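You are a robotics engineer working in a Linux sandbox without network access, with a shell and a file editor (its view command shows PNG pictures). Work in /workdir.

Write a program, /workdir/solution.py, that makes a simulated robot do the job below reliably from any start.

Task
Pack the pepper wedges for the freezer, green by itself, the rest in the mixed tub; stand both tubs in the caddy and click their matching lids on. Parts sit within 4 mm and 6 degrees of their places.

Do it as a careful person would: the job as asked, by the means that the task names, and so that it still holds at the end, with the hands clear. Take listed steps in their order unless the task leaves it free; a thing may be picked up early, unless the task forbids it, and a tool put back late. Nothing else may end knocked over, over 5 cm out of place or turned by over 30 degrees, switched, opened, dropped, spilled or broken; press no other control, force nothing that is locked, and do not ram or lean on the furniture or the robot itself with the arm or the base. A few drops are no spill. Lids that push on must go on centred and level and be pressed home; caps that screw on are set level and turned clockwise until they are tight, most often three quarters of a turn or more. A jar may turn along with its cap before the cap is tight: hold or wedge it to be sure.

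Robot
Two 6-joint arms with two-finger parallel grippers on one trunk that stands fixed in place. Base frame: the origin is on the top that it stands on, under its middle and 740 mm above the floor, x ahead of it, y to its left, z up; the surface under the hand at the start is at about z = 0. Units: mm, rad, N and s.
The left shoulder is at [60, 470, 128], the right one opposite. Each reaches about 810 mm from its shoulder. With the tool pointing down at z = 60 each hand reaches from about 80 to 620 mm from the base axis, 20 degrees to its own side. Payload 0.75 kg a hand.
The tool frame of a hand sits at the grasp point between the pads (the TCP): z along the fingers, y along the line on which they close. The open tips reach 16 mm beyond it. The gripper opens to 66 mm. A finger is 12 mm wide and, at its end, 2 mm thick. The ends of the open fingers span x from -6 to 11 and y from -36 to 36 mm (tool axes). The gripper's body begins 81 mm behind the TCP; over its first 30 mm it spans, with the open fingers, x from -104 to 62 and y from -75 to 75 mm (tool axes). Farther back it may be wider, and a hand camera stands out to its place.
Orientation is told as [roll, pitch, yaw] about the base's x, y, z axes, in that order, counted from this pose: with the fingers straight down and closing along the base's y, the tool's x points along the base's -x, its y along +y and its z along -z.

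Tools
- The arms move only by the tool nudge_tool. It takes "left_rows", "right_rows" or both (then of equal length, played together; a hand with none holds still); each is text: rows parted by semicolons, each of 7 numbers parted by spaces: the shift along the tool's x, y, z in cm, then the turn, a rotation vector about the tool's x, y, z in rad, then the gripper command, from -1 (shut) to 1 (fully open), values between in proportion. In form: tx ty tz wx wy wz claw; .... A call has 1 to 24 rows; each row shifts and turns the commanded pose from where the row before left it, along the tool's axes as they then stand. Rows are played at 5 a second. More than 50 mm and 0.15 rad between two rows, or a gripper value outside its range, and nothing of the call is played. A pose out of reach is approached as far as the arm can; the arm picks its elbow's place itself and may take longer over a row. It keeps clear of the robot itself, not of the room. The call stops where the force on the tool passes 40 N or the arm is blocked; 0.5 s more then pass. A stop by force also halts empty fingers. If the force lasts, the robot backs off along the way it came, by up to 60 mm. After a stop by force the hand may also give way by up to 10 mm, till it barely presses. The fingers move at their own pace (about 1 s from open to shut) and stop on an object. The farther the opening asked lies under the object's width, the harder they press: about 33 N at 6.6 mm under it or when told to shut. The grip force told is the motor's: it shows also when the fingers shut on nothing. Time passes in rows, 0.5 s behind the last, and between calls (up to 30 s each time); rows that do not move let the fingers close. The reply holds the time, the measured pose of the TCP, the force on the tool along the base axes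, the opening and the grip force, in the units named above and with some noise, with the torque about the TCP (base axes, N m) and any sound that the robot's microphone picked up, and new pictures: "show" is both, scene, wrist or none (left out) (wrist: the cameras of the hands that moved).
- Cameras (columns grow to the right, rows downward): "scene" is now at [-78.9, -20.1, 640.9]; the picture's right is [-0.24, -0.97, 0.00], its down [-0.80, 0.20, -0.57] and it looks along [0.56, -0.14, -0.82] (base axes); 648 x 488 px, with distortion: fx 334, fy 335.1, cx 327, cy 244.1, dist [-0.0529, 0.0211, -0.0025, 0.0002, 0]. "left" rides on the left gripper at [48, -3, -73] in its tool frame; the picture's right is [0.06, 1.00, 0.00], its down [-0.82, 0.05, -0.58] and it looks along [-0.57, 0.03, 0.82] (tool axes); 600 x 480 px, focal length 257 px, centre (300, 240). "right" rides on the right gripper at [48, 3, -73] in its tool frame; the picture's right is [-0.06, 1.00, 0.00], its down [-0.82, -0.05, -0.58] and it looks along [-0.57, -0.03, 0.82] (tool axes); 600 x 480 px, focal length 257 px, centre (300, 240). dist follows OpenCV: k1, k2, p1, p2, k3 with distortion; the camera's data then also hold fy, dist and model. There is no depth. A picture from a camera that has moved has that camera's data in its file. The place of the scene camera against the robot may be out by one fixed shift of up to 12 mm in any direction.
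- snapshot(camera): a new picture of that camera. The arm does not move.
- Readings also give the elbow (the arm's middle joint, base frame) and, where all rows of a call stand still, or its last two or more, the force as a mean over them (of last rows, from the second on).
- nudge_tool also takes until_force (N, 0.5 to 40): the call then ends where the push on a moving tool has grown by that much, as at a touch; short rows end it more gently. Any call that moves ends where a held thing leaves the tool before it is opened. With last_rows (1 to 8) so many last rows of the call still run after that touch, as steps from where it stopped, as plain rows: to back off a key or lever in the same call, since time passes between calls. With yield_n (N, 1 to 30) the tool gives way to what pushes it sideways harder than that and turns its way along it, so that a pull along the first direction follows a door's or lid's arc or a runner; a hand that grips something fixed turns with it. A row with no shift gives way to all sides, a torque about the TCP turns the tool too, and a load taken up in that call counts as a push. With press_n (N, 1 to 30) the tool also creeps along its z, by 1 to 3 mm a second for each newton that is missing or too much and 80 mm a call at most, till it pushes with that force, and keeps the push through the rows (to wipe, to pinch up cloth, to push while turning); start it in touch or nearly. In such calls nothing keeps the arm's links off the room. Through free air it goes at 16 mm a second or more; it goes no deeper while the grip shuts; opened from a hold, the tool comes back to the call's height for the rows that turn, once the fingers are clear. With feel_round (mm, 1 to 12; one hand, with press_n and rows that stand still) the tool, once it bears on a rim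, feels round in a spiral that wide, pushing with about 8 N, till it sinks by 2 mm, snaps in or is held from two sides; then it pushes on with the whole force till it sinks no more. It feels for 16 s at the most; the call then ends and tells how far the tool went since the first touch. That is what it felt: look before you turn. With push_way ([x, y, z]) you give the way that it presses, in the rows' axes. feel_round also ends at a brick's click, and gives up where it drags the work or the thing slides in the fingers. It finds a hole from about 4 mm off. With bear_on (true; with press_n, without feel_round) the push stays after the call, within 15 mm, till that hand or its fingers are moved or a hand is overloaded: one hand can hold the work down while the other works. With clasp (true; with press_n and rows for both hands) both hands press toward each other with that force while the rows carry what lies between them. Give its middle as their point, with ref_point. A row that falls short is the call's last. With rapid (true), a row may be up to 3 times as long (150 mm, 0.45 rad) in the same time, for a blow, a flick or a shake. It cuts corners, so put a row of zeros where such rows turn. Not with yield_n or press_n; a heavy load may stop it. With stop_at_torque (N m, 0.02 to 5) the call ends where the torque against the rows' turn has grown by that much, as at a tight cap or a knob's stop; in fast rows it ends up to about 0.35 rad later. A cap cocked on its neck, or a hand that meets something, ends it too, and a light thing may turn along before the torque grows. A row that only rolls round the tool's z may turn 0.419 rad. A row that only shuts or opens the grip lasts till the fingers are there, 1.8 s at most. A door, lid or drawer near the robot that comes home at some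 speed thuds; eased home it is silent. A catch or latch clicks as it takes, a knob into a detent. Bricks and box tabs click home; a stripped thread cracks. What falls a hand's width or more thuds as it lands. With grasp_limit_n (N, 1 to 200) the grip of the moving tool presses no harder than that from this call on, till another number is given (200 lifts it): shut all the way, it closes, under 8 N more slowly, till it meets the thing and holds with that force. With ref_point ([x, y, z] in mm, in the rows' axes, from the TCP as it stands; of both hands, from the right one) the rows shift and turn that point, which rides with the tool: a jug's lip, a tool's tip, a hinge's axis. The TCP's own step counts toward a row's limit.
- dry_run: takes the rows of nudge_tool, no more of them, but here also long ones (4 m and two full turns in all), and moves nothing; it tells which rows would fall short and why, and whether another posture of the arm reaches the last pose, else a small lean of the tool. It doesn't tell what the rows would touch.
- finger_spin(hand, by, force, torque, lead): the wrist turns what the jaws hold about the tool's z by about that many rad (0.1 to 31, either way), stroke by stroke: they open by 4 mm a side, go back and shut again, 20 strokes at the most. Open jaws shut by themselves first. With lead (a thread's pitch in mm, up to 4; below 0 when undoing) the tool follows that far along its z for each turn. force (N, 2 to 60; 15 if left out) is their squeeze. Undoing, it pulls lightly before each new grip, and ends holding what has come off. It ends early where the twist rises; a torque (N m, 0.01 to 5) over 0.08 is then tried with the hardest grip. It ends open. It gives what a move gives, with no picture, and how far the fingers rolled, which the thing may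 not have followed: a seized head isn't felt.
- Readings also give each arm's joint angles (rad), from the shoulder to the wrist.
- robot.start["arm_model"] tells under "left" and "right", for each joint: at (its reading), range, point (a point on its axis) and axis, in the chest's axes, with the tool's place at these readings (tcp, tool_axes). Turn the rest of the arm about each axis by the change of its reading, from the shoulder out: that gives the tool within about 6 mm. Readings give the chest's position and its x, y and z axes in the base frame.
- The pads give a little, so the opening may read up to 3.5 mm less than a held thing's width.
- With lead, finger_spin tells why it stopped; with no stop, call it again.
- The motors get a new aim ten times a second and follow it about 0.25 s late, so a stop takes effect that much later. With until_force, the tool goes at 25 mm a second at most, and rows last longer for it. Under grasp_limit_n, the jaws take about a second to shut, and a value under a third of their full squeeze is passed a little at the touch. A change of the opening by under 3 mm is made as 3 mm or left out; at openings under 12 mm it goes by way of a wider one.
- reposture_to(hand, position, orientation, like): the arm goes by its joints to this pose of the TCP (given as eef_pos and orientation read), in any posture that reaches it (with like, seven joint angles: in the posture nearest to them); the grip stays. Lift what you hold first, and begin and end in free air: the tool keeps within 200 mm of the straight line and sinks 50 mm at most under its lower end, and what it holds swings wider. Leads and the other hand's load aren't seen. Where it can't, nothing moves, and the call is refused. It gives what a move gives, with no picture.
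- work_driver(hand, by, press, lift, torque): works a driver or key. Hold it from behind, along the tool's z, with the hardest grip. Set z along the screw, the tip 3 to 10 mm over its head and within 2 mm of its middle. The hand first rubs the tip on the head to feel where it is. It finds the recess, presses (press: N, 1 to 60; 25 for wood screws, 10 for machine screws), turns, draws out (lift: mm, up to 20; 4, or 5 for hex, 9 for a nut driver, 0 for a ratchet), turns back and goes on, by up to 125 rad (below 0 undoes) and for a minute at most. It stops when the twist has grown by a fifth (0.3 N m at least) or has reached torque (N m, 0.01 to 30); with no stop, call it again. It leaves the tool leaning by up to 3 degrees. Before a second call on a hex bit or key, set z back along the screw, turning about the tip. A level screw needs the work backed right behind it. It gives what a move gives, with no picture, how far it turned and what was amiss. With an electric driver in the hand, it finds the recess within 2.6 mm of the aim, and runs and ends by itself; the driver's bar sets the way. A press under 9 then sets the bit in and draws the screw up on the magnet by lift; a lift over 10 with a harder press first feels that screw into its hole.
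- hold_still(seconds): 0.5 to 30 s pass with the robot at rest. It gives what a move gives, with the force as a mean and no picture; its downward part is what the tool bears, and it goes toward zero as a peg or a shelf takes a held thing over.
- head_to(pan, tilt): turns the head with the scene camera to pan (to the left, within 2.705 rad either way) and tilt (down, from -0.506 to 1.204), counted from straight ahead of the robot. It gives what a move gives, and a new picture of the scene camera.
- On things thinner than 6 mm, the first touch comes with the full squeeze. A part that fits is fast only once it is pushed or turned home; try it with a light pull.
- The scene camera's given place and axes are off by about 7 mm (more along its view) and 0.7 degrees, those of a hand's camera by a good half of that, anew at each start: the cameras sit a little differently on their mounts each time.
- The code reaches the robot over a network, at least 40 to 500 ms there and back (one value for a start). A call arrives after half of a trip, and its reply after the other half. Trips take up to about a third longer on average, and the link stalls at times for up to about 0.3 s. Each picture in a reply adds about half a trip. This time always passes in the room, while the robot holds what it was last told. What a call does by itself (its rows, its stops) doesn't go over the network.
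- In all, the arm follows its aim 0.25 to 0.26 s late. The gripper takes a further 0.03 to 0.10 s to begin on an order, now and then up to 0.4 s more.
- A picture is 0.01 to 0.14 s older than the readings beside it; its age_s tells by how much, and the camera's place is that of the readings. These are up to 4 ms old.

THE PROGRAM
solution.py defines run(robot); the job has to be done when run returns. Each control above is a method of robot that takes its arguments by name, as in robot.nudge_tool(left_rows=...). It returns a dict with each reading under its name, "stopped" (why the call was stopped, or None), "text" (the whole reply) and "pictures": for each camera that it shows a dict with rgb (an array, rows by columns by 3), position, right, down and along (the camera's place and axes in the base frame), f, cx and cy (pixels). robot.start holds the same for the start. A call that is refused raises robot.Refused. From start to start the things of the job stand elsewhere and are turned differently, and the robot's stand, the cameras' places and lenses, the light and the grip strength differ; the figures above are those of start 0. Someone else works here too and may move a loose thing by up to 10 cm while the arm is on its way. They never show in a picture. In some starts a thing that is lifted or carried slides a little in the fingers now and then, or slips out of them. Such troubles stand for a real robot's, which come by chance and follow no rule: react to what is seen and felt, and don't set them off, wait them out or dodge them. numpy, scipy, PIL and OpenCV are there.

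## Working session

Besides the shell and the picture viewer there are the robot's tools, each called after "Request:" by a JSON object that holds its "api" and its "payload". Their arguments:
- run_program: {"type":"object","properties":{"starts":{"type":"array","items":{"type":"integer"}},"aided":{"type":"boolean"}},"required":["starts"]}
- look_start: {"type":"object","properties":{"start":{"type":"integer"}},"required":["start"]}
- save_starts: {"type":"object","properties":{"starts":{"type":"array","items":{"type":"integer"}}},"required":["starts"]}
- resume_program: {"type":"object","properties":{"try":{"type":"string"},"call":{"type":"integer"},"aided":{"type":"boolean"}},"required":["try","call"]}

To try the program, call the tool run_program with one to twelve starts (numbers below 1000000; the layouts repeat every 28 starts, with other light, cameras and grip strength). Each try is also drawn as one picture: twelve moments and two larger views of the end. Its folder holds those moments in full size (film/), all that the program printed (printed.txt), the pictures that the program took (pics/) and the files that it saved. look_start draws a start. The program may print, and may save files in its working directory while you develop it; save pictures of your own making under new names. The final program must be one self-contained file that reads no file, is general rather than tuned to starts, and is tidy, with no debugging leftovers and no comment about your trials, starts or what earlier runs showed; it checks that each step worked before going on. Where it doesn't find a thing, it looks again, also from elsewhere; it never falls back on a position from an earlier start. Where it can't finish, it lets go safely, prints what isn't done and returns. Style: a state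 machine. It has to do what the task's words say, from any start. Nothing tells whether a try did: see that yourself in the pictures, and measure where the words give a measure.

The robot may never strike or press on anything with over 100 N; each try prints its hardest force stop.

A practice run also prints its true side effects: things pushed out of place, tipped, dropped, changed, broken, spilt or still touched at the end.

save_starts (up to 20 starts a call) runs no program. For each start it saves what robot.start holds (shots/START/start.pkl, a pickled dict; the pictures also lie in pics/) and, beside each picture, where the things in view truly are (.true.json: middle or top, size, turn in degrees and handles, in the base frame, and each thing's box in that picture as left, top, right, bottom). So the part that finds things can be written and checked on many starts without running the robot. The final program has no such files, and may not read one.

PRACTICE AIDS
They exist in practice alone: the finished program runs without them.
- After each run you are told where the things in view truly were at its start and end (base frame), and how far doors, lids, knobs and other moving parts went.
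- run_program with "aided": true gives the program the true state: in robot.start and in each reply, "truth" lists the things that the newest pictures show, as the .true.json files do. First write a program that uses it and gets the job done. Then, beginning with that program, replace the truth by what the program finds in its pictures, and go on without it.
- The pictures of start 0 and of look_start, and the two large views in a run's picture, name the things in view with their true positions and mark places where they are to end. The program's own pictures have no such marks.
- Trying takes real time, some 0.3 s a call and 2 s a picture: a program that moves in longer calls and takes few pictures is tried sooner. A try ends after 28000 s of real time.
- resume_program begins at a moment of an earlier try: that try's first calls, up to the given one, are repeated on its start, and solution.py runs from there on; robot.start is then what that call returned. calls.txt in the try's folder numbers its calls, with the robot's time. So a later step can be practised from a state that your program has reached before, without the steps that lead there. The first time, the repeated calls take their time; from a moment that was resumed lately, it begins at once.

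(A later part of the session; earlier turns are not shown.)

```bash
cd /workdir; cat src/70_job.py; cat dev/hook.py dev/lib.py
```

```text
# ----------------------------------------------------------------------------- the job

WEDGES_EACH = 3         # by the leaflet
HEAD_PANS, HEAD_TILT = (-0.2, -0.65, 0.3), 0.95
SOFT_GRIP, FIRM_GRIP = 6, 200
MOST_SETBACKS = 6


def camera_error(view, places, pixels):
    """The shift and turn of a camera under which known places fall on their pixels."""
    given = view.camera

    def error(change):
        return Pose(12 * change[:3], turn(0.014 * change[3:]))

    def misses(change):
        view.camera = given * error(change)
        return np.r_[(view.project(places) - pixels).ravel() / 2, change / 1.5]

    change = least_squares(misses, np.zeros(6), loss="soft_l1").x
    view.camera = given
    return error(change)


class Load:
    """What a hand holds: the thing, its pose in the hand's axes, and the width at which it was gripped."""

    def __init__(self, arm, thing, pose):
        self.thing, self.held, self.width = thing, arm.pose.inv() * pose, arm.opening

    @property
    def points(self):
        return self.held.of(WEDGE_SKIN[::4] if isinstance(self.thing, Wedge) else self.thing.hull)


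class Job:
    """The state machine. Each state is a method that does one step, checks it and gives the next state."""

    def __init__(self, robot):
        self.link = Link(robot)
        self.left, self.right = Arm(self.link, "left"), Arm(self.link, "right")
        self.table = Table([self.left.shoulder, self.right.shoulder])
        self.arm, self.load, self.wedge, self.colour = self.right, None, None, GREEN
        self.packed, self.dismissed = {colour: 0 for colour in COLOURS}, []
        self.scene_error, self.landmarks = None, {}
        self.lid_hand, self.lid_pitch = None, 0.0
        self.surveyed, self.searches, self.setbacks = False, 0, 0

    def run(self):
        state = self.survey
        while state:
            try:
                state = state()
            except (Setback, self.link.robot.Refused) as trouble:
                print(f"Setback: {trouble}")
                self.setbacks += 1
                state = self.recover if self.setbacks <= MOST_SETBACKS + 3 else self.report

    # ------------------------------------------------------------------------- moving and looking

    @property
    def points(self):
        """Points round the working hand and its load."""
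        opening = max(self.arm.opening, (self.arm.claw + 1) * FULL_OPENING / 2)
        return np.vstack([hand_points(opening)] + ([self.load.points] if self.load else []))

    @property
    def carried(self):
        return [self.load.thing] if self.load else []

    def travel(self, goal):
        wedge = self.load and isinstance(self.load.thing, Wedge) and self.load.thing
        shun = next((tub.pose.p for tub in self.table.tubs.values() if wedge and tub.colour != wedge.colour), None)
        self.arm.follow(self.table.route(self.arm, goal, self.points, self.carried, shun), 30 if self.load else 45)

    def park(self):
        home = Pose([280, np.sign(self.arm.shoulder[1]) * 490, 260], hand_axes(0))
        if self.arm.miss(home) > 30:
            self.travel(home)

    def use(self, arm):
        """Makes an arm the working one, the other being out of its way."""
        self.arm = self.left if arm is self.right else self.right
        self.park()
        self.arm = arm

    def look(self):
        view = self.arm.look()
        self.table.hide_leaflets(view)
        if self.load and isinstance(self.load.thing, Wedge):
            view.hide(view.tool.of(self.load.points), 14)
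        return view

    def look_from_above(self, place, height):
        self.travel(viewpoint(self.arm, self.table, place, height, self.points, self.carried))
        return self.look()

    def sight(self, view, thing):
        """Notes a thing's pose from a hand's picture. Tells whether it was close enough to be exact."""
        fit = thing.find(view)
        if not fit:
            raise Setback(f"the {thing.name} is not where it was")
        if apart(fit.pose.p, view.tool.p) > 75:
            thing.note(view, fit)
            return False
        pose = self.arm.level(view, fit, thing.z)
        thing.pose = standing(pose.p, pose.p[2], pose.yaw)
        return True

    def inspect(self, thing, height):
        """Goes above a thing, following it if it has been moved, and gives the picture that shows it."""
        for _ in range(3):
            view = self.look_from_above(thing.pose.p, height)
            if self.sight(view, thing):
                return view
        raise Setback(f"the {thing.name} is not in clear view")

    def approach(self, view, plan, standoff):
        """Takes the open hand to the grasp that plan(view) gives, once a look from just before it agrees."""
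        for looks in range(5):
            grasp = plan(view)
            if looks and self.arm.miss(grasp * Pose([0, 0, -standoff])) < 14:
                self.arm.settle(grasp * Pose([0, 0, -standoff / 2]), 2.5, 20)
                self.arm.follow([grasp], 12)
                if self.arm.pose.p[2] - grasp.p[2] > 7:
                    raise Setback("a finger came down on something")
                self.arm.settle(grasp, 3.5)
                return
            self.travel(grasp * Pose([0, 0, -standoff]))
            view = self.look()
        raise Setback("the grasp keeps shifting")

    def take(self, thing, least, most):
        """Lifts a thing clear, if the fingers have shut on it at a likely width."""
        if not least < self.arm.opening < most:
            raise Setback(f"the fingers shut at {self.arm.opening:.0f} mm")
        self.load, self.surveyed = Load(self.arm, thing, thing.pose), False
        self.arm.rise(30, 12)
        self.check_load()

    def check_load(self):
        if self.arm.opening < self.load.width / 3:
            self.load = None
            raise Setback("the load has slipped out")

    def let_go(self, spare, rise):
        self.arm.grip(self.arm.opening + spare)
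        self.load = None
        self.arm.follow([self.arm.pose * Pose([0, 0, -rise])], 15)

    # ------------------------------------------------------------------------- states: finding things

    def survey(self):
        """Finds everything with the head's camera, both hands out of the way."""
        table = self.table
        self.use(self.right)
        self.park()
        missing, wedges = [thing for thing in table.things if not self.covered(thing)], None
        for pan in HEAD_PANS:
            picture = self.link.call("head_to", pan=pan, tilt=HEAD_TILT)["pictures"]["scene"]
            if self.landmarks and not self.scene_error:
                self.scene_error = self.register(View(picture))
            view = View(picture)
            view.camera = view.camera * (self.scene_error or Pose([0, 0, 0]))
            found = find_leaflets(view)
            table.leaflets = found + [old for old in table.leaflets if all(apart(old.p, new.p) > 300 for new in found)]
            table.hide_leaflets(view)
            for thing in list(missing):
                fit = thing.find(view)
                if fit:
                    thing.note(view, fit)
                    missing.remove(thing)
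            if wedges is None:
                wedges = [wedge for wedge in table.loose_wedges(view) if table.lies_on_top(view, wedge)]
            if table.leaflets and not missing:
                break
        table.wedges = [wedge for wedge in wedges if sum(apart(wedge.p, place) < 25 for place in self.dismissed) < 2]
        self.surveyed = True
        if any(not thing.pose for thing in table.things[1:]):
            return self.search if self.searches < 2 else self.report
        return self.choose if self.scene_error else self.measure

    def covered(self, thing):
        """Whether a thing is hard to see from the head for what has been put on it."""
        lids, tubs = self.table.lids.values(), self.table.tubs.values()
        return thing in tubs and self.table.lids[thing.colour].z > 0 or thing is self.table.caddy and any(lid.z for lid in lids)

    def register(self, view):
        """How the head's camera is out, going by the places that the hands have measured."""
        self.table.hide_leaflets(view)
        fits = [(place, thing.find(view)) for thing, place in self.landmarks.items()]
        pairs = [(place, view.project(fit.pose.p)) for place, fit in fits if fit and apart(place, fit.pose.p) < 70]
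        return camera_error(view, *map(np.array, zip(*pairs))) if pairs else Pose([0, 0, 0])

    def measure(self):
        """Looks at the large things from close by, which also shows how the arms' readings are out."""
        for thing in (self.table.board, self.table.caddy, *self.table.tubs.values()):
            if thing.pose and thing not in self.landmarks:
                self.use(self.left if thing is self.table.board else self.right)
                self.inspect(thing, 135)
                self.landmarks[thing] = thing.pose.p
        return self.survey

    def search(self):
        """Looks for what is missing from all over the table, with the hands' cameras."""
        table, self.searches = self.table, self.searches + 1
        for arm, places in ((self.left, ((200, 280), (380, 200), (200, 60))),
                            (self.right, ((200, -80), (380, -100), (250, -300), (460, -450)))):
            self.use(arm)
            arm.spread(FULL_OPENING)
            for place in places:
                view = self.look_from_above(vec(place, 0), 190 + 30 * self.searches)
                for thing in table.things:
                    fit = not thing.pose and thing.find(view)
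                    if fit:
                        thing.note(view, fit)
                table.wedges += [wedge for wedge in table.loose_wedges(view) if wedge.whole and apart(wedge.p, view.tool.p) < 220
                                 and all(apart(wedge.p, other.p) > 35 for other in table.wedges)]
        return self.choose if self.scene_error else self.survey

    def choose(self):
        """Picks the next step: the wedges first, then the tubs, then the lids."""
        table = self.table
        wedges = [wedge for wedge in table.wedges if not table.lids[wedge.colour].z]
        if wedges:
            direct = [wedge for wedge in wedges if lean_needed(self.right, wedge.p) < max(0.17, lean_needed(self.left, wedge.p) + 0.07)]
            far = [wedge for wedge in wedges if wedge not in direct]
            relay = far and (not direct or self.arm is self.left and self.relay_spot() is not None)
            self.wedge = max(far if relay else direct, key=lambda wedge: table.room(wedge.p * [1, 1, 0], [wedge]))
            self.use(self.left if relay else self.right)
            return self.pick_wedge
        if not self.surveyed:
            return self.survey
        if min(self.packed.values()) < WEDGES_EACH and self.searches < 2 and not any(lid.z for lid in table.lids.values()):
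            return self.search
        for things, state in ((table.tubs, self.pick_tub), (table.lids, self.sight_tub)):
            for self.colour in COLOURS:
                if not things[self.colour].z:
                    self.use(self.right)
                    return state
        return self.report

    # ------------------------------------------------------------------------- states: wedges

    def pick_wedge(self):
        arm, table = self.arm, self.table

        def plan(view):
            board = table.board.refit(view) or table.board.find(view)
            if board and board.shown > 0.3 and board.errors[:3].max() < 2:
                pose = arm.level(view, board)
                table.board.pose = standing(pose.p, 0, pose.yaw)
            self.recognise(view)
            grasp, opening = wedge_grasp(arm, table, self.wedge)
            arm.spread(opening)
            return grasp

        arm.spread(46)
        self.approach(self.look_from_above(self.wedge.p, 105), plan, 42)
        table.wedges.remove(self.wedge)
        width = np.ptp(self.wedge.pose.of(WEDGE_SKIN) @ arm.pose.R[:, 1])
        for _ in range(2):
            if arm.grip(0, SOFT_GRIP) < width + 4:
                break
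            arm.rise(2)     # the tips may drag on the floor
        self.take(self.wedge, 3.5, 39)
        return self.drop_wedge if arm is self.right else self.relay_wedge

    def recognise(self, view):
        """Finds the wanted wedge, and those round it, in a hand's picture."""
        table, wanted = self.table, self.wedge
        seen = [wedge for wedge in table.loose_wedges(view) if wedge.whole and apart(wedge.p, wanted.p) < 130]
        table.wedges.remove(wanted)
        for wedge in seen:
            wedge.fit(table.floor(wedge.p + 9 * circle(8)[0]).mean())
        seen = [wedge for wedge in seen if wedge.misfit < 2.5]
        table.wedges = [old for old in table.wedges if all(apart(old.p, new.p) > 22 for new in seen)] + seen
        self.wedge = min(seen, key=lambda wedge: apart(wedge.p, wanted.p) + 10 * (wedge.colour != wanted.colour), default=None)
        if not self.wedge or apart(self.wedge.p, wanted.p) > 35:
            self.dismissed.append(wanted.p)
            raise Setback("a wedge is not where it was")

    def relay_spot(self):
        """A free place that both arms reach, on the board if there is one, or None."""
        spots = self.table.free_spots(34, self.carried)
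        costs = sum(np.maximum(apart(spots, arm.shoulder) - 540, 0) / scale for arm, scale in ((self.right, 10), (self.left, 15)))
        costs = costs + np.maximum(205 - spots[:, 0], 0) / 12 + (spots[:, 2] == 0) + apart(spots, vec(250, 0)) / 100
        return spots[np.argmin(costs)] if len(spots) and costs.min() < 8 else None

    def relay_wedge(self):
        """Lays the wedge down where the right hand can take it, turned to suit that hand."""
        arm, wedge, spot = self.arm, self.load.thing, self.relay_spot()
        if spot is None:
            raise Setback("there is no free place to hand a wedge over")
        poses = [arm.within_reach(Pose(spot + 20 * UP, hand_axes(self.right.outward(spot) + yaw))) for yaw in (0, np.pi)]
        goal = tips_on_floor(self.table, min(poses, key=arm.strain), [self.load.width], 3)
        self.travel(goal.shifted(25 * UP))
        arm.settle(goal, 3, 12)
        self.check_load()
        self.let_go(14, 35)
        wedge.p = spot + 8 * UP
        self.table.wedges.append(wedge)
        return self.choose

    def drop_wedge(self):
        arm, colour = self.arm, self.load.thing.colour
        tub = self.table.tubs[colour]
        before = contents(self.inspect(tub, 125), tub)
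        goal = release_in_tub(arm, tub, before, self.load.width + 8)
        arm.settle(goal * Pose([0, 0, -42]), 4, 20)
        arm.follow([goal], 14)
        self.check_load()
        self.let_go(8, 85)
        view = self.look()
        self.sight(view, tub)
        if len(contents(view, tub)) < len(before) + 8:
            raise Setback(f"the wedge does not show in the {tub.name}")
        self.packed[colour] += 1
        return self.choose

    # ------------------------------------------------------------------------- states: tubs

    def pick_tub(self):
        arm, table, tub = self.arm, self.table, self.table.tubs[self.colour]

        def ways(place, hold):
            return turned_options(arm, table, place, hold, 28, [tub])

        def plan(view):
            self.sight(view, tub)
            return easiest(arm, [(cost + crowded(pose), pose) for cost, pose in ways(tub.pose.p, hold)])

        def crowded(pose):
            return 2.0 * (len(inside) and apart(inside, pose.of([PAD, 0, TIP])).min() < 18)

        arm.spread(40)
        self.inspect(table.caddy, 135)
        view = self.inspect(tub, 125)
        inside = contents(view, tub)
        holds = [(8 * pitch ** 2, tub_hold(flip, pitch)) for flip in (-1, 1) for pitch in PITCHES]
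        hold = cheapest([(cost + sum(cheapest(ways(place, hold))[0] for place in (tub.pose.p, table.well(self.colour))), hold)
                         for cost, hold in holds])[1]
        arm.spread(28)
        self.approach(view, plan, 45)
        arm.grip(0, FIRM_GRIP)
        self.take(tub, 0.7, 6)
        return self.set_tub

    def refit_load(self, view):
        """Measures how the load lies in the fingers."""
        load = self.load
        fit = fit_outline(view, load.thing.shape, view.tool * load.held, [6, 6, 6, 0.1, 0.1, 0.001], (14, 10, 8, 6, 4, 3, 2, 2))
        if fit.merit < 0.3:
            raise Setback(f"the {load.thing.name} does not show in the hand as it should")
        load.held = view.tool.inv() * fit.pose

    def set_tub(self):
        arm, table, tub = self.arm, self.table, self.load.thing

        def seat():
            return easiest(arm, turned_options(arm, table, table.well(tub.colour), self.load.held.inv(), 20, [tub], turns_from(arm, self.load.held)))

        for looks in range(5):
            goal = seat()
            if looks and arm.miss(goal.shifted(34 * UP)) < 12:
                break
            self.travel(goal.shifted(34 * UP))
            view = self.look()
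            self.refit_load(view)
            fit = table.caddy.refit(view)
            if not fit:
                raise Setback("the caddy is not where it was")
            table.caddy.pose = fit.pose
        arm.settle(goal.shifted(24 * UP), 1.5, 12)
        arm.follow([goal.shifted(-2 * UP)], 8)
        self.check_load()
        if arm.pose.p[2] - goal.p[2] > 6:
            raise Setback(f"the {tub.name} does not sink into its well")
        arm.relax()
        tub.pose, tub.z = standing(table.well(tub.colour), WELL_FLOOR), WELL_FLOOR
        self.let_go(18, 40)
        arm.spread(40)
        self.check_seated(self.inspect(tub, 125), tub)
        return self.choose

    def check_seated(self, view, tub):
        caddy, found = self.table.caddy.refit(view), tub.refit(view)
        if caddy and found:
            self.table.caddy.pose = standing(caddy.pose.p, 0, caddy.pose.yaw)
            seated = caddy.pose.inv() * found.pose
            if apart(np.abs(seated.p), vec(WELL_OFFSET, 0)) < 5 and seated.p[2] < WELL_FLOOR + 5 and seated.lean < 0.08:
                return
        tub.z = 0.0
        raise Setback(f"the {tub.name} does not stand in its well")

    # ------------------------------------------------------------------------- states: lids

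    def sight_tub(self):
        """Measures the tub from the pose in which the hand will come back with the lid."""
        arm, table, tub = self.arm, self.table, self.table.tubs[self.colour]
        arm.spread(40)
        for looks in range(5):
            along = table.caddy.pose.yaw + np.array([0, np.pi, np.pi / 2, -np.pi / 2])
            options = [(cost + 8 * pitch ** 2 + 6 * (k > 1), pose.shifted(40 * UP), pitch) for pitch in PITCHES for k, (cost, pose)
                       in enumerate(turned_options(arm, table, tub.pose.p + LID_SEAT * UP, lid_hold(pitch), 30, [tub], along))]
            _, hover, self.lid_pitch = cheapest([(cost + arm.detour(pose), pose, pitch) for cost, pose, pitch in options])
            if looks and arm.miss(hover) < 12:
                self.lid_hand = arm.pose
                return self.pick_lid
            self.travel(hover)
            view = self.look()
            if self.sight(view, tub):
                self.check_seated(view, tub)
        raise Setback(f"the {tub.name} keeps shifting")

    def pick_lid(self):
        arm, table, lid = self.arm, self.table, self.table.lids[self.colour]

        def plan(view):
            if self.sight(view, lid):
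                lid.pose = standing(lid.pose.p, lid.pose.p[2], handle_yaw(view, lid.pose))
            ends = lid.pose.yaw + np.array([0, np.pi])
            return easiest(arm, turned_options(arm, table, lid.pose.p, lid_hold(self.lid_pitch), 34, [lid], ends))

        view = self.inspect(lid, 95)
        arm.spread(34)
        self.approach(view, plan, 44)
        lid.pose = standing(lid.pose.p, lid.pose.p[2], yaw_and_lean(arm.pose.R)[0])
        arm.grip(0, FIRM_GRIP)
        self.take(lid, 8, 16)
        return self.press_lid

    def press_lid(self):
        arm, table, lid = self.arm, self.table, self.load.thing
        tub = table.tubs[lid.colour]
        self.travel(self.lid_hand)
        self.refit_load(self.look())
        seat = standing(tub.pose.p, tub.pose.p[2] + LID_SEAT, (self.lid_hand * self.load.held).yaw)
        goal = seat * self.load.held.inv()
        for shift in [0 * UP, *(2.5 * circle(6)[0][[0, 3, 1, 4, 2, 5]])]:
            arm.lower(goal.shifted(shift + 9 * UP))
            arm.follow([goal.shifted(shift + 1 * UP)], 5)
            self.check_load()
            clicked = arm.press(5, 1)
            if not clicked and arm.pose.p[2] - goal.p[2] < 4:
                clicked = arm.press(15, 2) or arm.press(25, 2)
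            arm.relax()
            if clicked:
                lid.pose, lid.z = seat, WELL_FLOOR + LID_SEAT
                self.let_go(14, 40)
                return self.check_lid
            arm.rise(22, 12)
        raise Setback(f"the {lid.name} does not click on")

    def check_lid(self):
        lid = self.table.lids[self.colour]
        self.arm.spread(40)
        self.arm.follow([self.lid_hand.shifted(15 * UP)])
        fit = lid.refit(self.look())
        if not fit or abs(fit.pose.p[2] - lid.pose.p[2]) > 4 or fit.pose.lean > 0.06:
            lid.z = 0.0
            raise Setback(f"the {lid.name} does not sit level on its tub")
        return self.choose

    # ------------------------------------------------------------------------- states: trouble, and the end

    def recover(self):
        """Puts down what the hand still holds and gets it clear."""
        arm, self.surveyed = self.arm, False
        if self.load and arm.opening < self.load.width / 3:
            self.load = None
        if self.load:
            return self.put_down
        if arm.pose.p[2] < 95:
            self.let_go(10, 95 - arm.pose.p[2])
        return self.survey if self.setbacks < MOST_SETBACKS else self.report

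    def put_down(self):
        arm, table, load = self.arm, self.table, self.load
        is_wedge = isinstance(load.thing, Wedge)
        spots = table.free_spots(34 if is_wedge else 75, self.carried)
        reach = apart(spots, arm.shoulder)
        spot = spots[np.argmin(apart(spots, arm.pose.p) + 3 * np.abs(reach - np.clip(reach, 250, 500)) + 3 * np.maximum(200 - spots[:, 0], 0))]
        if is_wedge:
            goal = tips_on_floor(table, viewpoint(arm, table, spot, 20, self.points, self.carried), [load.width], 3)
        else:
            goal = easiest(arm, turned_options(arm, table, spot, load.held.inv(), 30, self.carried))
            load.thing.pose, load.thing.z = standing(spot, spot[2]), 0.0
        self.travel(goal.shifted(25 * UP))
        arm.follow([goal], 8)
        arm.relax()
        self.let_go(14, 45)
        return self.recover

    def report(self):
        table = self.table
        undone = [f"{len(table.wedges)} wedges lie loose"] * bool(table.wedges)
        undone += [f"only {count} wedges were seen into the {colour} tub" for colour, count in self.packed.items() if count < WEDGES_EACH]
        undone += [f"the {tub.name} is not in the caddy" for tub in table.tubs.values() if not tub.z]
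        undone += [f"the {lid.name} is not on" for lid in table.lids.values() if not lid.z]
        print("Not done: " + "; ".join(undone) if undone else "Done: both tubs are packed, in the caddy and shut.")


def run(robot):
    Job(robot).run()


# ===== dev instrumentation (not part of the final program) =====
import pickle as _pk, time as _tm, traceback as _tb
np.set_printoptions(linewidth=200,suppress=True,precision=1)
_LOG=[]; _T={}; _VERB=True
def _P(*a):
    if _VERB: print(*a)
def _truth(name,near=None):
    c=[t for t in _T.get('now',[]) if name in t['name']]
    if near is not None: c.sort(key=lambda t:apart(t['centre'],near))
    return c[0] if c else None
def _wrap(cls,name,after=None,before=None):
    f=getattr(cls,name)
    def g(self,*a,**k):
        b=before and before(self,*a,**k)
        r=f(self,*a,**k)
        if after: after(self,r,b,*a,**k)
        return r
    g.__name__=name; setattr(cls,name,g)
def _call(self,r,b,name,**k):
    _T['n']=_T.get('n',0)+1
    if r.get('truth'): _T['now']=r['truth']
    _LOG.append(dict(n=_T['n'],name=name,args=k,reply={a:v for a,v in r.items() if a!='pictures'}))
    if r.get('stopped') or r.get('heard'): _P('   !',_T['n'],name,r.get('stopped'),r.get('heard'))
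_wrap(Link,'call',_call)
for _n in 'survey measure search pick_wedge relay_wedge drop_wedge pick_tub set_tub sight_tub pick_lid press_lid check_lid recover put_down'.split():
    _wrap(Job,_n,before=lambda self,_n=_n:print(f"[{_T.get('n',0)}] t={self.link.now['t']:.0f} {_n} {self.arm.side}",(self.wedge.colour,self.wedge.p) if _n=='pick_wedge' else ''))
def _follow(self,r,b,goals,*a,**k):
    _LOG[-1]['follow']=(self.side,goals[-1].p,goals[-1].R,self.pose.p,self.pose.R,b)
    _P(f'     {_T["n"]} to',goals[-1].p,len(goals),'miss',self.pose.p-goals[-1].p,'%.1f'%np.degrees(norm(turn_of(self.pose.R@goals[-1].R.T))),'lean %.0f tw %.1f'%(np.degrees(goals[-1].lean),self.twist(goals[-1])),'F',self.reading('force'))
_wrap(Arm,'follow',_follow,lambda self,*a,**k:self.pose.p)
_wrap(Arm,'grip',lambda self,r,b,*a,**k:_P('     grip',a,r))
_wrap(Arm,'press',lambda self,r,b,*a:_P('     press',a,r,'moved',self.pose.p-b,'F',self.reading('force')),lambda self,*a:self.pose.p)
_wrap(Arm,'level',lambda self,r,b,view,fit,*a:_P('     level tilt',np.degrees(self.sightings[-1][3:6]),'rise %.1f'%self.sightings[-1][6],'trust %.0f'%(self.sightings[-1][2]/1000),'merit %.2f'%fit.merit))
def _sight(self,r,b,view,thing):
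    t=_truth({'board':'board','caddy':'caddy'}.get(thing.name,'lid' if 'lid' in thing.name else thing.name.replace(' tub',' pepper tub')),thing.pose.p)
    _P('     sight',thing.name,r,thing.pose.p,t and thing.pose.p[:2]-t['centre'][:2])
_wrap(Job,'sight',_sight)
def _rec(self,r,b,view):
    w=self.wedge; t=_truth('wedge',w.p)
    _P('     wedge',w.p,'axis z %.1f crown z %.1f misfit %.1f'%(w.pose.R[2,1],w.pose.R[2,2],w.misfit),t and (w.p-t['centre'],t['foot_top_z']))
_wrap(Job,'recognise',_rec)
def _refit(self,r,b,view):
    d=b.inv()*self.load.held; _P('     load shift',d.p,np.degrees(turn_of(d.R)))
_wrap(Job,'refit_load',_refit,lambda self,view:self.load.held)
def _survey(self,r,b):
    _P('     wedges',[(w.colour[0],*np.round(w.p[:2]).astype(int).tolist(),_truth('wedge',w.p) and int(apart(w.p,_truth('wedge',w.p)['centre']))) for w in self.table.wedges],'leaflets',[L.p[:2] for L in self.table.leaflets])
_wrap(Job,'survey',_survey)
def run(robot):
    try: Job(robot).run()
    except Exception: print(_tb.format_exc())
    _pk.dump(_LOG,open('log.pkl','wb'))
import glob, json, pickle, sys, os
sys.path.insert(0,'/workdir/dev')
from PIL import Image
for _f in sorted(glob.glob('/workdir/src/[0-9]*.py')): exec(compile(open(_f).read(),_f,'exec'))
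np.set_printoptions(linewidth=200,suppress=True,precision=2)
def load(path):
    d=json.load(open(path[:-4]+'.json')); d['rgb']=np.array(Image.open(path).convert('RGB')); return d
def draw(view,items,scale=2,crop=None,text=''):
    im=cv2.resize(np.clip(view.rgb,0,255).astype(np.uint8)[...,::-1],None,fx=scale,fy=scale,interpolation=cv2.INTER_CUBIC).copy()
    for pose,shape in items:
        rows=shape(pose.inv().of(view.camera.p)); e,a,w,s=find_edges(view,pose,rows,2)
        px=view.project(pose.of(rows[:,:3]))
        for p,q,ww,ss in zip(px,e,w,s):
            col=(255,0,0) if not ss else (0,255,0) if ww>0 and norm(p-q)<1 else (0,0,255)
            cv2.circle(im,tuple(np.round((p+.5)*scale-.5).astype(int)),1,col,-1)
    if crop is not None: im=im[int(crop[1]*scale):int(crop[3]*scale),int(crop[0]*scale):int(crop[2]*scale)].copy()
    cv2.putText(im,text,(3,12),0,.45,(0,255,255)); return im
def tile(ims,cols,out='tmp/a.png'):
    h=max(i.shape[0] for i in ims); w=max(i.shape[1] for i in ims); rows=-(-len(ims)//cols)
    W=np.zeros((h*rows,w*cols,3),np.uint8)
    for k,i in enumerate(ims): W[k//cols*h:k//cols*h+i.shape[0],k%cols*w:k%cols*w+i.shape[1]]=i
    cv2.imwrite(out,W)
def bundle(obs,make,g0,slack,iters=6,reach=3):
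    """obs: list of [view,pose]; make(g)->shape; fits shape numbers g with the poses."""
    from scipy.optimize import least_squares
    g=np.array(g0,float)
    for it in range(iters):
        E=[]
        for o in obs:
            o[1]=fit_outline(o[0],make(g),o[1],slack,(reach+2,reach,reach)).pose
            eye=o[1].inv().of(o[0].camera.p); rows=make(g)(eye); E.append((eye,)+find_edges(o[0],o[1],rows,reach if it<iters-2 else 2))
        def res(x):
            out=[]
            for k,(o,(eye,e,a,w,s)) in enumerate(zip(obs,E)):
                d=x[len(g)+6*k:len(g)+6*k+6]; P=Pose(o[1].p+d[:3],turn(d[3:]/100)@o[1].R)
                rows=make(x[:len(g)],g)(eye)
                out.append(((o[0].project(P.of(rows[:,:3]))-e)*a).sum(1)*np.sqrt(w)); out.append(d*.02)
            return np.concatenate(out+[(x[:len(g)]-g0)*.1])
        r=least_squares(res,np.r_[g,np.zeros(6*len(obs))],loss='cauchy',f_scale=.5,max_nfev=12)
        g=r.x[:len(g)].copy()
        for k,o in enumerate(obs):
            d=r.x[len(g)+6*k:len(g)+6*k+6]; o[1]=Pose(o[1].p+d[:3],turn(d[3:]/100)@o[1].R)
        print(g,'rms',np.sqrt(np.mean(np.minimum(r.fun**2,1))).round(3))
    return g
def hand_view(e):
    """View of a collect.py log entry, with calibrated mount and finger mask."""
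    v=View(e['reply']['pictures'][e['side']]); m=e['mount']; v.tool=v.camera*Pose(m[2],m[3]).inv(); v.camera=v.tool*Pose(m[0],m[1])
    for side in (-1,1):
        a,b,o,i=finger_edges(e['now'][e['side']+'_gripper_width'],side); v.hide(v.tool.of([a,b,a+60*o,b+60*i,b+90*i,a+60*o+[-80,0,0]]),4)
    return v
def bgr(v): return np.clip(v.rgb,0,255).astype(np.uint8)[...,::-1].copy()
```

```bash
cd /workdir; cat runs/015_start0/printed.txt | tail -120; ls runs/015_start0/pics | grep png | tail -40; cat dev/sheet.py; nproc; free -g
```

```text
     wedges [] leaflets [array([ 478.8, -100. ]), array([487.5, 515. ])]
[197] t=342 pick_tub right 
     198 to [ 163.2 -115.   135. ] 2 miss [-0.9  0.8  0.4] 0.4 lean 0 tw -0.0 F [-2.6, -12.4, -1.7]
     level tilt [-2.5 -0.   0. ] rise -1.6 trust 14 merit 0.56
     sight caddy True [ 166.6 -116.9   -0.2] [ 0.6 -4.9]
     200 to [ 326.1 -268.1  125. ] 2 miss [1.4 2.2 1. ] 0.4 lean 0 tw -0.0 F [-9.9, -6.5, -3.4]
     level tilt [-2.4  2.1  0. ] rise 0.8 trust 9 merit 0.58
     sight mixed tub True [ 325.8 -268.    -0.2] [-2.2 -4. ]
     level tilt [-2.4  2.1  0. ] rise 0.8 trust 9 merit 0.58
     sight mixed tub True [ 325.7 -267.9   -0.2] [-2.3 -3.9]
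     202 to [ 354.8 -312.4   95.4] 2 miss [ 0.9  0.9 -0.4] 0.2 lean 7 tw 0.1 F [0.1, 1.6, 6.4]
     level tilt [-3.2 -2.   0. ] rise 1.7 trust 10 merit 0.51
     sight mixed tub True [ 327.3 -264.5   -0.3] [-0.7 -0.5]
     204 to [ 355.1 -306.6   73. ] 1 miss [-0.6  1.6 -1.7] 0.6 lean 7 tw 0.1 F [0.5, -1.5, 4.6]
     205 to [ 353.7 -304.3   50.7] 1 miss [-0.8  1.4 -1.6] 0.6 lean 7 tw 0.1 F [1.5, 0.1, 6.4]
     grip (0, 200) 1.9
     207 to [ 352.4 -302.8   77.4] 1 miss [-0.6 -0.2 -1.1] 0.2 lean 7 tw 0.1 F [0.2, 1.4, -9.8]
[207] t=359 set_tub right 
     208 to [ 143.9 -145.1   85.4] 3 miss [ 1.2 -0.1 -2.1] 0.6 lean 7 tw -0.5 F [0.0, 0.2, 6.0]
     load shift [ 1.  -0.9  3.5] [-1.7  0.3  0. ]
     210 to [ 143.8 -145.6   70.7] 1 miss [ 0.4  0.1 -1.9] 0.3 lean 8 tw -0.5 F [-0.5, 1.5, 6.3]
     211 to [ 143.8 -145.6   70.7] 1 miss [-0.5 -1.2 -1.9] 0.7 lean 8 tw -0.5 F [2.3, 6.8, -7.5]
     212 to [ 143.8 -145.6   70.7] 1 miss [-0.3  0.   0.1] 0.6 lean 8 tw -0.5 F [3.8, 11.7, -3.5]
     213 to [ 143.8 -145.6   44.7] 1 miss [1.  3.3 4.4] 0.8 lean 8 tw -0.5 F [3.6, 0.2, 19.0]
     press (1, 1) False moved [-0.6 -1.3  0.2] F [-0.8, -2.0, 2.2]
     grip (19.9,) 19.7
     216 to [ 147.5 -148.7   89.1] 1 miss [ 0.6 -0.5 -3.4] 1.0 lean 9 tw -0.4 F [0.4, 0.4, -9.8]
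     217 to [ 110.6 -114.6  125. ] 2 miss [-1.4 -1.6  0.5] 0.4 lean 12 tw -0.5 F [-1.4, -12.4, -3.8]
     level tilt [-0.4  0.6  0. ] rise -1.4 trust 4 merit 0.43
     sight mixed tub True [ 109.6 -113.9    3.8] [ 1.6 -3.9]
[218] t=376 survey right 
     219 to [ 280. -490.  260.] 2 miss [-3.2  2.  -2.4] 0.9 lean 0 tw 0.1 F [-8.3, 1.9, -8.8]
     wedges [] leaflets [array([ 480.4, -102.4]), array([475.5, 527.2])]
[222] t=386 sight_tub right 
     223 to [ 224.5 -116.7  121. ] 2 miss [ 1.5 -0.   0.7] 0.2 lean 0 tw -1.1 F [-4.2, -12.0, -1.9]
     level tilt [-1.7  0.5  0. ] rise -0.6 trust 6 merit 0.44
     sight green tub True [ 223.7 -118.     3.1] [-0.3 -4. ]
[224] t=389 pick_lid right 
     225 to [ 434.5 -403.7   95. ] 2 miss [-2.7  0.5 -1.9] 0.3 lean 0 tw 0.3 F [-13.1, -0.8, -2.7]
     level tilt [-2.5 -0.3  0. ] rise 3.5 trust 3 merit 0.91
     sight green tub's lid True [ 436.9 -402.2   -1.6] [-0.1 -2.2]
     level tilt [-2.5 -0.4  0. ] rise 3.5 trust 3 merit 0.91
     sight green tub's lid True [ 437.2 -402.1   -1.1] [ 0.2 -2.1]
     227 to [ 440.2 -401.8   71.9] 3 miss [-0.5  2.1  1.2] 0.5 lean 0 tw -0.1 F [2.6, 0.3, 5.0]
     level tilt [-2.2 -0.7  0. ] rise 3.1 trust 4 merit 0.90
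     sight green tub's lid True [ 437.  -401.5   -0.4] [ 0.  -1.5]
     229 to [ 440.  -401.4   50.6] 1 miss [-0.3  0.4 -0.7] 0.4 lean 0 tw -0.1 F [2.3, 0.9, 6.5]
     230 to [ 440.  -401.4   28.6] 1 miss [ 0.3  0.5 -0.4] 0.1 lean 0 tw -0.1 F [2.3, 0.3, 9.0]
     grip (0, 200) 11.8
     232 to [ 440.4 -401.2   58.2] 1 miss [ 1.2  0.4 -0.7] 0.3 lean 0 tw -0.1 F [0.3, 0.9, -10.4]
[232] t=402 press_lid right 
     233 to [ 226.  -116.7  121.9] 2 miss [-0.5  0.1  0.5] 0.5 lean 0 tw -1.1 F [-5.7, -13.0, -3.6]
     load shift [ 0.3 -0.3  0.3] [-0.3 -0.1  0. ]
     235 to [ 226.8 -117.7  102.4] 1 miss [ 1.5 -1.5 -0.7] 0.4 lean 0 tw -1.1 F [0.3, 0.7, 5.7]
     236 to [ 226.8 -117.7   97.4] 1 miss [-0.7 -0.9 -1.6] 0.6 lean 0 tw -1.1 F [2.4, 2.1, 5.4]
     237 to [ 226.8 -117.7   93.4] 1 miss [-0.4  1.  -1. ] 0.1 lean 0 tw -1.1 F [2.0, 0.8, 6.3]
     238 to [ 226.8 -117.7   90.4] 1 miss [-0.7  0.  -2. ] 0.3 lean 0 tw -1.1 F [2.1, 4.0, 5.0]
     239 to [ 226.8 -117.7   80.4] 1 miss [ 0.1 -0.8 -1.3] 0.2 lean 0 tw -1.1 F [0.5, 1.4, 6.2]
     press (5, 1) False moved [ 0.5  0.8 -1.4] F [-1.2, -0.9, 8.9]
   ! 241 nudge_tool None snap
     press (15, 2) True moved [ 0.5  1.2 -1.2] F [0.1, 0.9, 19.8]
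     press (1, 1) False moved [-0.7 -1.3  0.1] F [-2.8, -2.6, 1.2]
     grip (25.8,) 25.7
     244 to [ 227.  -118.1  116.8] 1 miss [-0.6 -1.8 -7. ] 1.5 lean 0 tw -1.1 F [0.0, 1.1, -8.8]
[244] t=422 check_lid right 
     245 to [ 226.  -116.7  136.9] 1 miss [ 0.8 -0.9  1.4] 0.4 lean 0 tw -1.1 F [2.5, 1.8, -7.2]
[246] t=424 survey right 
     247 to [ 280. -490.  260.] 2 miss [-1.3  2.4  0.6] 0.5 lean 0 tw 0.1 F [-7.1, 2.7, -9.3]
     wedges [] leaflets [array([ 480.8, -102.3]), array([475.4, 527.7])]
[250] t=432 sight_tub right 
     251 to [ 115.2 -114.1  121. ] 2 miss [-4.1 -1.5  1.4] 0.1 lean 16 tw -1.3 F [-3.1, -11.4, -1.4]
     level tilt [-1.7  1.1  0. ] rise -2.4 trust 2 merit 0.42
     sight mixed tub True [ 108.2 -117.9    4.7] [ 0.2 -2.9]
Setback: the mixed tub does not stand in its well
[252] t=436 recover right 
[252] t=436 survey right 
     253 to [ 280. -490.  260.] 2 miss [-3.   1.7 -1.3] 0.8 lean 0 tw 0.1 F [-8.8, 1.9, -8.4]
     wedges [] leaflets [array([ 481.1, -102.3]), array([476. , 526.9])]
[256] t=446 pick_tub right 
     257 to [ 165.2 -113.9  135. ] 2 miss [-2.  -2.2 -2.1] 0.7 lean 0 tw -0.0 F [-3.3, -11.2, -2.6]
     sight caddy False [337.7 529.6   0. ] [171.7 647.6]
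     259 to [335.3 479.6 135. ] 2 miss [ -62.6 -209.3  -19.1] 7.3 lean 67 tw 0.0 F [0.2, 0.9, 4.1]
     sight caddy False [328.9 552.2   0. ] [162.9 670.2]
     261 to [327.  502.3 135. ] 2 miss [ -61.4 -216.6  -40.3] 2.6 lean 67 tw 0.0 F [3.9, 13.0, -0.1]
     sight caddy False [329.8 563.2   0. ] [163.8 681.2]
Setback: the caddy is not in clear view
[262] t=457 recover right 
     grip (49.8,) 49.9
     264 to [263.7 285.3  83.3] 1 miss [ 0.1  0.2 31.2] 2.1 lean 64 tw -0.0 F [6.7, 28.5, -4.0]
[264] t=460 survey right 
     265 to [ 280. -490.  260.] 2 miss [-6.  -5.7 -4.6] 3.0 lean 0 tw 0.1 F [-7.3, 3.5, -8.9]
     wedges [] leaflets [array([ 480. , -102.5]), array([475.6, 527.1])]
[268] t=470 pick_tub right 
     270 to [327.9 513.2 135. ] 2 miss [ -60.2 -229.8  -25. ] 3.6 lean 68 tw 0.0 F [-1.1, -5.2, 3.8]
     sight caddy False [327.5 563.4   0. ] [161.5 681.4]
     272 to [325.8 513.5 135. ] 2 miss [ -61.7 -222.8  -21.7] 0.3 lean 68 tw 0.0 F [-0.8, -0.1, 2.6]
     sight caddy False [323.4 566.4   0. ] [157.4 684.4]
     274 to [321.9 516.5 135. ] 2 miss [ -58.3 -224.7  -15.1] 1.4 lean 68 tw 0.0 F [-1.6, -13.0, 2.4]
     sight caddy False [322.9 564.4   0. ] [156.9 682.4]
Setback: the caddy is not in clear view
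[275] t=483 recover right 
[275] t=483 survey right 
   ! 276 nudge_tool stopped in row 3 (right hand): the force on the tool passed its limit at 40 N (the readings are from after the stop); the commanded pose is now the measured one None
Setback: the right hand stopped in row 3 (right hand): the force on the tool passed its limit at 40 N (the readings are from after the stop); the commanded pose is now the measured one
[276] t=484 recover right 
     grip (49.8,) 49.9
     278 to [257.1 261.3  77.2] 1 miss [ -0.7  -1.  -14.2] 1.1 lean 64 tw -0.0 F [5.3, 32.1, -6.5]
[278] t=487 survey right 
     279 to [ 280. -490.  260.] 2 miss [-1.2  1.3 -2.7] 0.8 lean 0 tw 0.1 F [-7.9, 2.3, -8.5]
     wedges [] leaflets [array([ 480. , -102.4]), array([475.1, 527.8])]
[282] t=498 pick_tub right 
     284 to [321.5 514.5 135. ] 2 miss [ -59.7 -232.   -20.6] 3.0 lean 68 tw 0.0 F [-3.6, -14.3, 2.5]
     sight caddy False [323.6 562.9   0. ] [157.6 680.9]
     286 to [322.1 512.9 135. ] 2 miss [ -59.7 -223.   -35.9] 0.9 lean 68 tw 0.0 F [3.4, 11.1, 0.3]
     sight caddy False [326. 579.   0.] [160. 697.]
     288 to [324.4 529.  135. ] 2 miss [ -59.6 -237.7   24. ] 4.0 lean 69 tw 0.0 F [-0.4, -6.6, -3.1]
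     sight caddy False [325.4 580.3   0. ] [159.4 698.3]
Setback: the caddy is not in clear view
[289] t=511 recover right 
Not done: the mixed tub is not in the caddy; the mixed tub's lid is not on
213_right.png
215_right.png
222_right.png
230_right.png
233_scene.png
235_right.png
237_right.png
239_right.png
246_right.png
255_right.png
257_scene.png
258_scene.png
259_scene.png
261_right.png
263_right.png
265_right.png
272_right.png
284_right.png
286_scene.png
287_scene.png
288_scene.png
290_right.png
292_scene.png
293_scene.png
294_scene.png
296_right.png
298_right.png
300_right.png
304_scene.png
305_scene.png
306_scene.png
309_right.png
311_right.png
313_right.png
318_scene.png
319_scene.png
320_scene.png
323_right.png
325_right.png
327_right.png
import sys
from PIL import Image, ImageDraw
def sheet(files,out,cols=3,scale=1.0,crop=None):
    ims=[Image.open(f).convert('RGB') for f in files]
    if crop: ims=[i.crop(crop) for i in ims]
    w=int(max(i.width for i in ims)*scale); h=int(max(i.height for i in ims)*scale)
    rows=(len(ims)+cols-1)//cols
    W=Image.new('RGB',(w*cols,h*rows))
    for k,(i,f) in enumerate(zip(ims,files)):
        j=i.resize((int(i.width*scale),int(i.height*scale)),Image.LANCZOS)
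        ImageDraw.Draw(j).text((3,j.height-12),f.split('/')[-1][:-4],fill=(255,255,0))
        W.paste(j,((k%cols)*w,(k//cols)*h))
    W.save(out)
if __name__=='__main__':
    out,cols,scale,crop=sys.argv[1:5]
    sheet(sys.argv[5:],out,int(cols),float(scale),None if crop=='-' else tuple(map(int,crop.split(','))))
2
               total        used        free      shared  buff/cache   available
Mem:               3           0           3           0           0           3
Swap:              0           0           0
```

```bash
cd /workdir; ls runs/015_start0; ls runs/015_start0/film; python3 dev/sheet.py tmp/a.png 3 1 - $(ls runs/015_start0/pics/{2[0-9][0-9]}_right.png 2>/dev/null; ls runs/015_start0/pics/2[0-6]*_right.png | head -12)
```

```text
calls.txt
film
film.png
log.pkl
pics
printed.txt
solution.py
00_0s.png
01_27s.png
02_64s.png
03_103s.png
04_151s.png
05_217s.png
06_323s.png
07_386s.png
08_441s.png
09_466s.png
10_494s.png
11_511s.png
```

```bash
cd /workdir; python3 dev/sheet.py tmp/a.png 3 1 - runs/015_start0/pics/{213,222,230,235,246,255,261,272,290}_right.png
```

```text
(no output)
```

View /workdir/tmp/a.png

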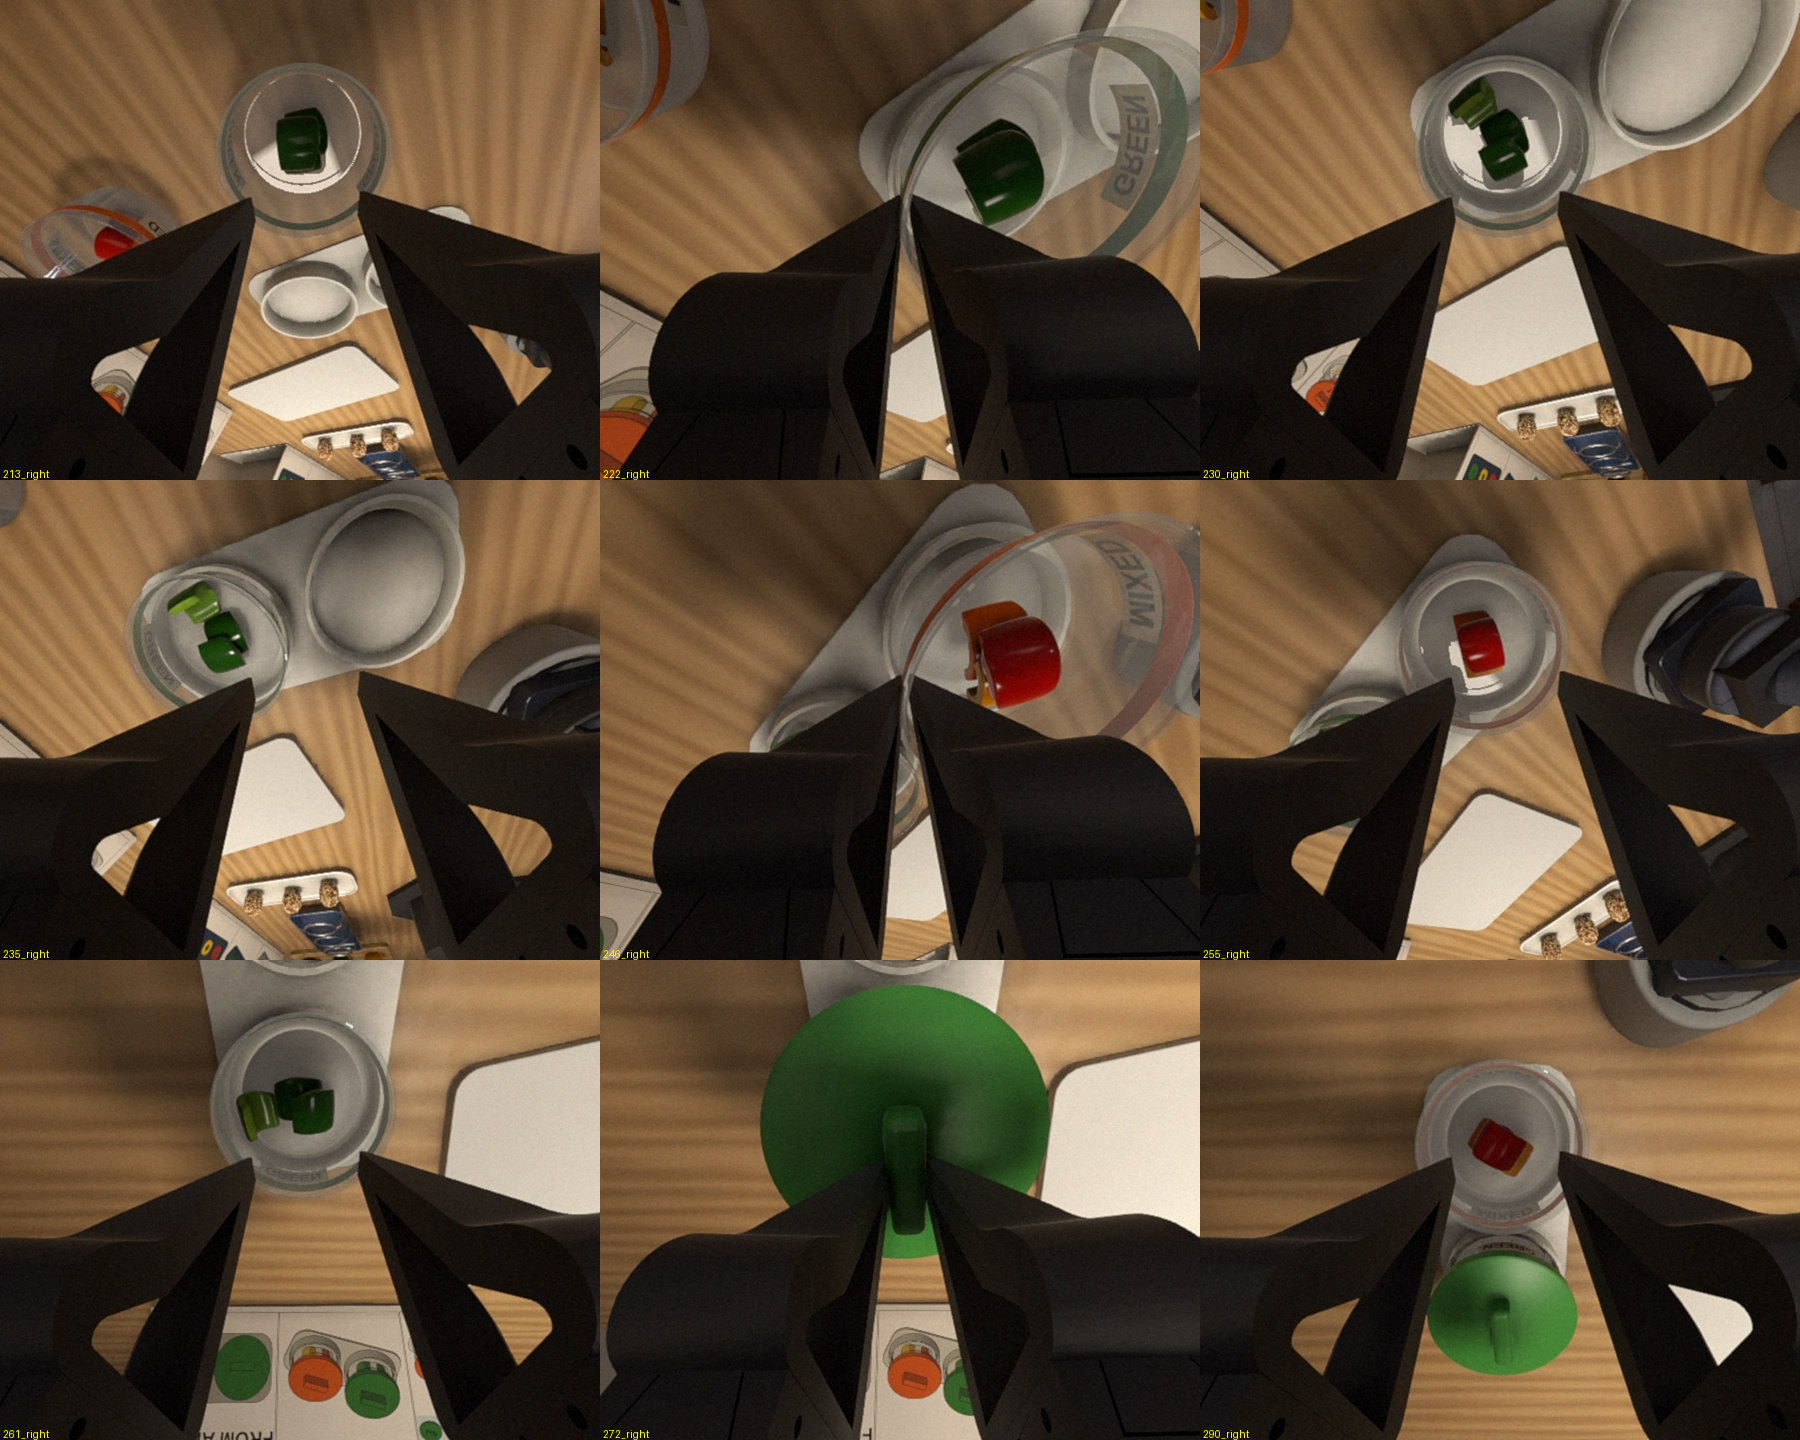

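```bash
cd /workdir; for d in runs/010_start19 runs/010_start26 runs/015_start0; do echo $d; ls -l --time-style=full-iso $d | awk '{print $7,$9}'; ls -l --time-style=full-iso $d/pics | awk '{print $7,$9}' | sed -n '2p;$p'; done; cat runs/015_start0/calls.txt | sed -n '1,6p;173,260p' | cut -c1-110 | awk 'NR%4==1'
```

```text
runs/010_start19
 
00:00:00.000000000 calls.txt
12:27:43.140343920 film
00:00:00.000000000 film.png
12:27:36.128343625 log.pkl
12:27:35.823083021 pics
12:27:35.920343616 printed.txt
12:26:13.868553052 solution.py
00:00:00.000000000 000_left.json
00:00:00.000000000 079_right.png
runs/010_start26
 
00:00:00.000000000 calls.txt
12:27:44.640343984 film
00:00:00.000000000 film.png
12:27:37.992343703 log.pkl
12:27:37.927192786 pics
12:27:37.964343702 printed.txt
12:26:13.998931506 solution.py
00:00:00.000000000 000_left.json
00:00:00.000000000 085_right.png
runs/015_start0
 
00:00:00.000000000 calls.txt
13:29:18.656499791 film
00:00:00.000000000 film.png
13:28:44.628498356 log.pkl
13:28:44.336211844 pics
13:28:44.608498355 printed.txt
13:15:56.734441923 solution.py
00:00:00.000000000 000_left.json
00:00:00.000000000 327_right.png
1 3.4 s nudge_tool
5 11.2 s snapshot
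175 306.2 s head_to
179 313.1 s snapshot
183 320.0 s nudge_tool
187 326.1 s snapshot
191 332.7 s nudge_tool
195 337.6 s snapshot
199 346.7 s snapshot
203 352.1 s snapshot
207 358.8 s nudge_tool
211 366.8 s nudge_tool
215 372.7 s nudge_tool
219 380.0 s nudge_tool
223 389.2 s nudge_tool
227 395.1 s nudge_tool
231 400.0 s nudge_tool
235 408.4 s nudge_tool
239 413.8 s nudge_tool
243 420.7 s nudge_tool
247 426.9 s nudge_tool
251 436.3 s nudge_tool
255 443.3 s head_to
259 453.9 s nudge_tool
```

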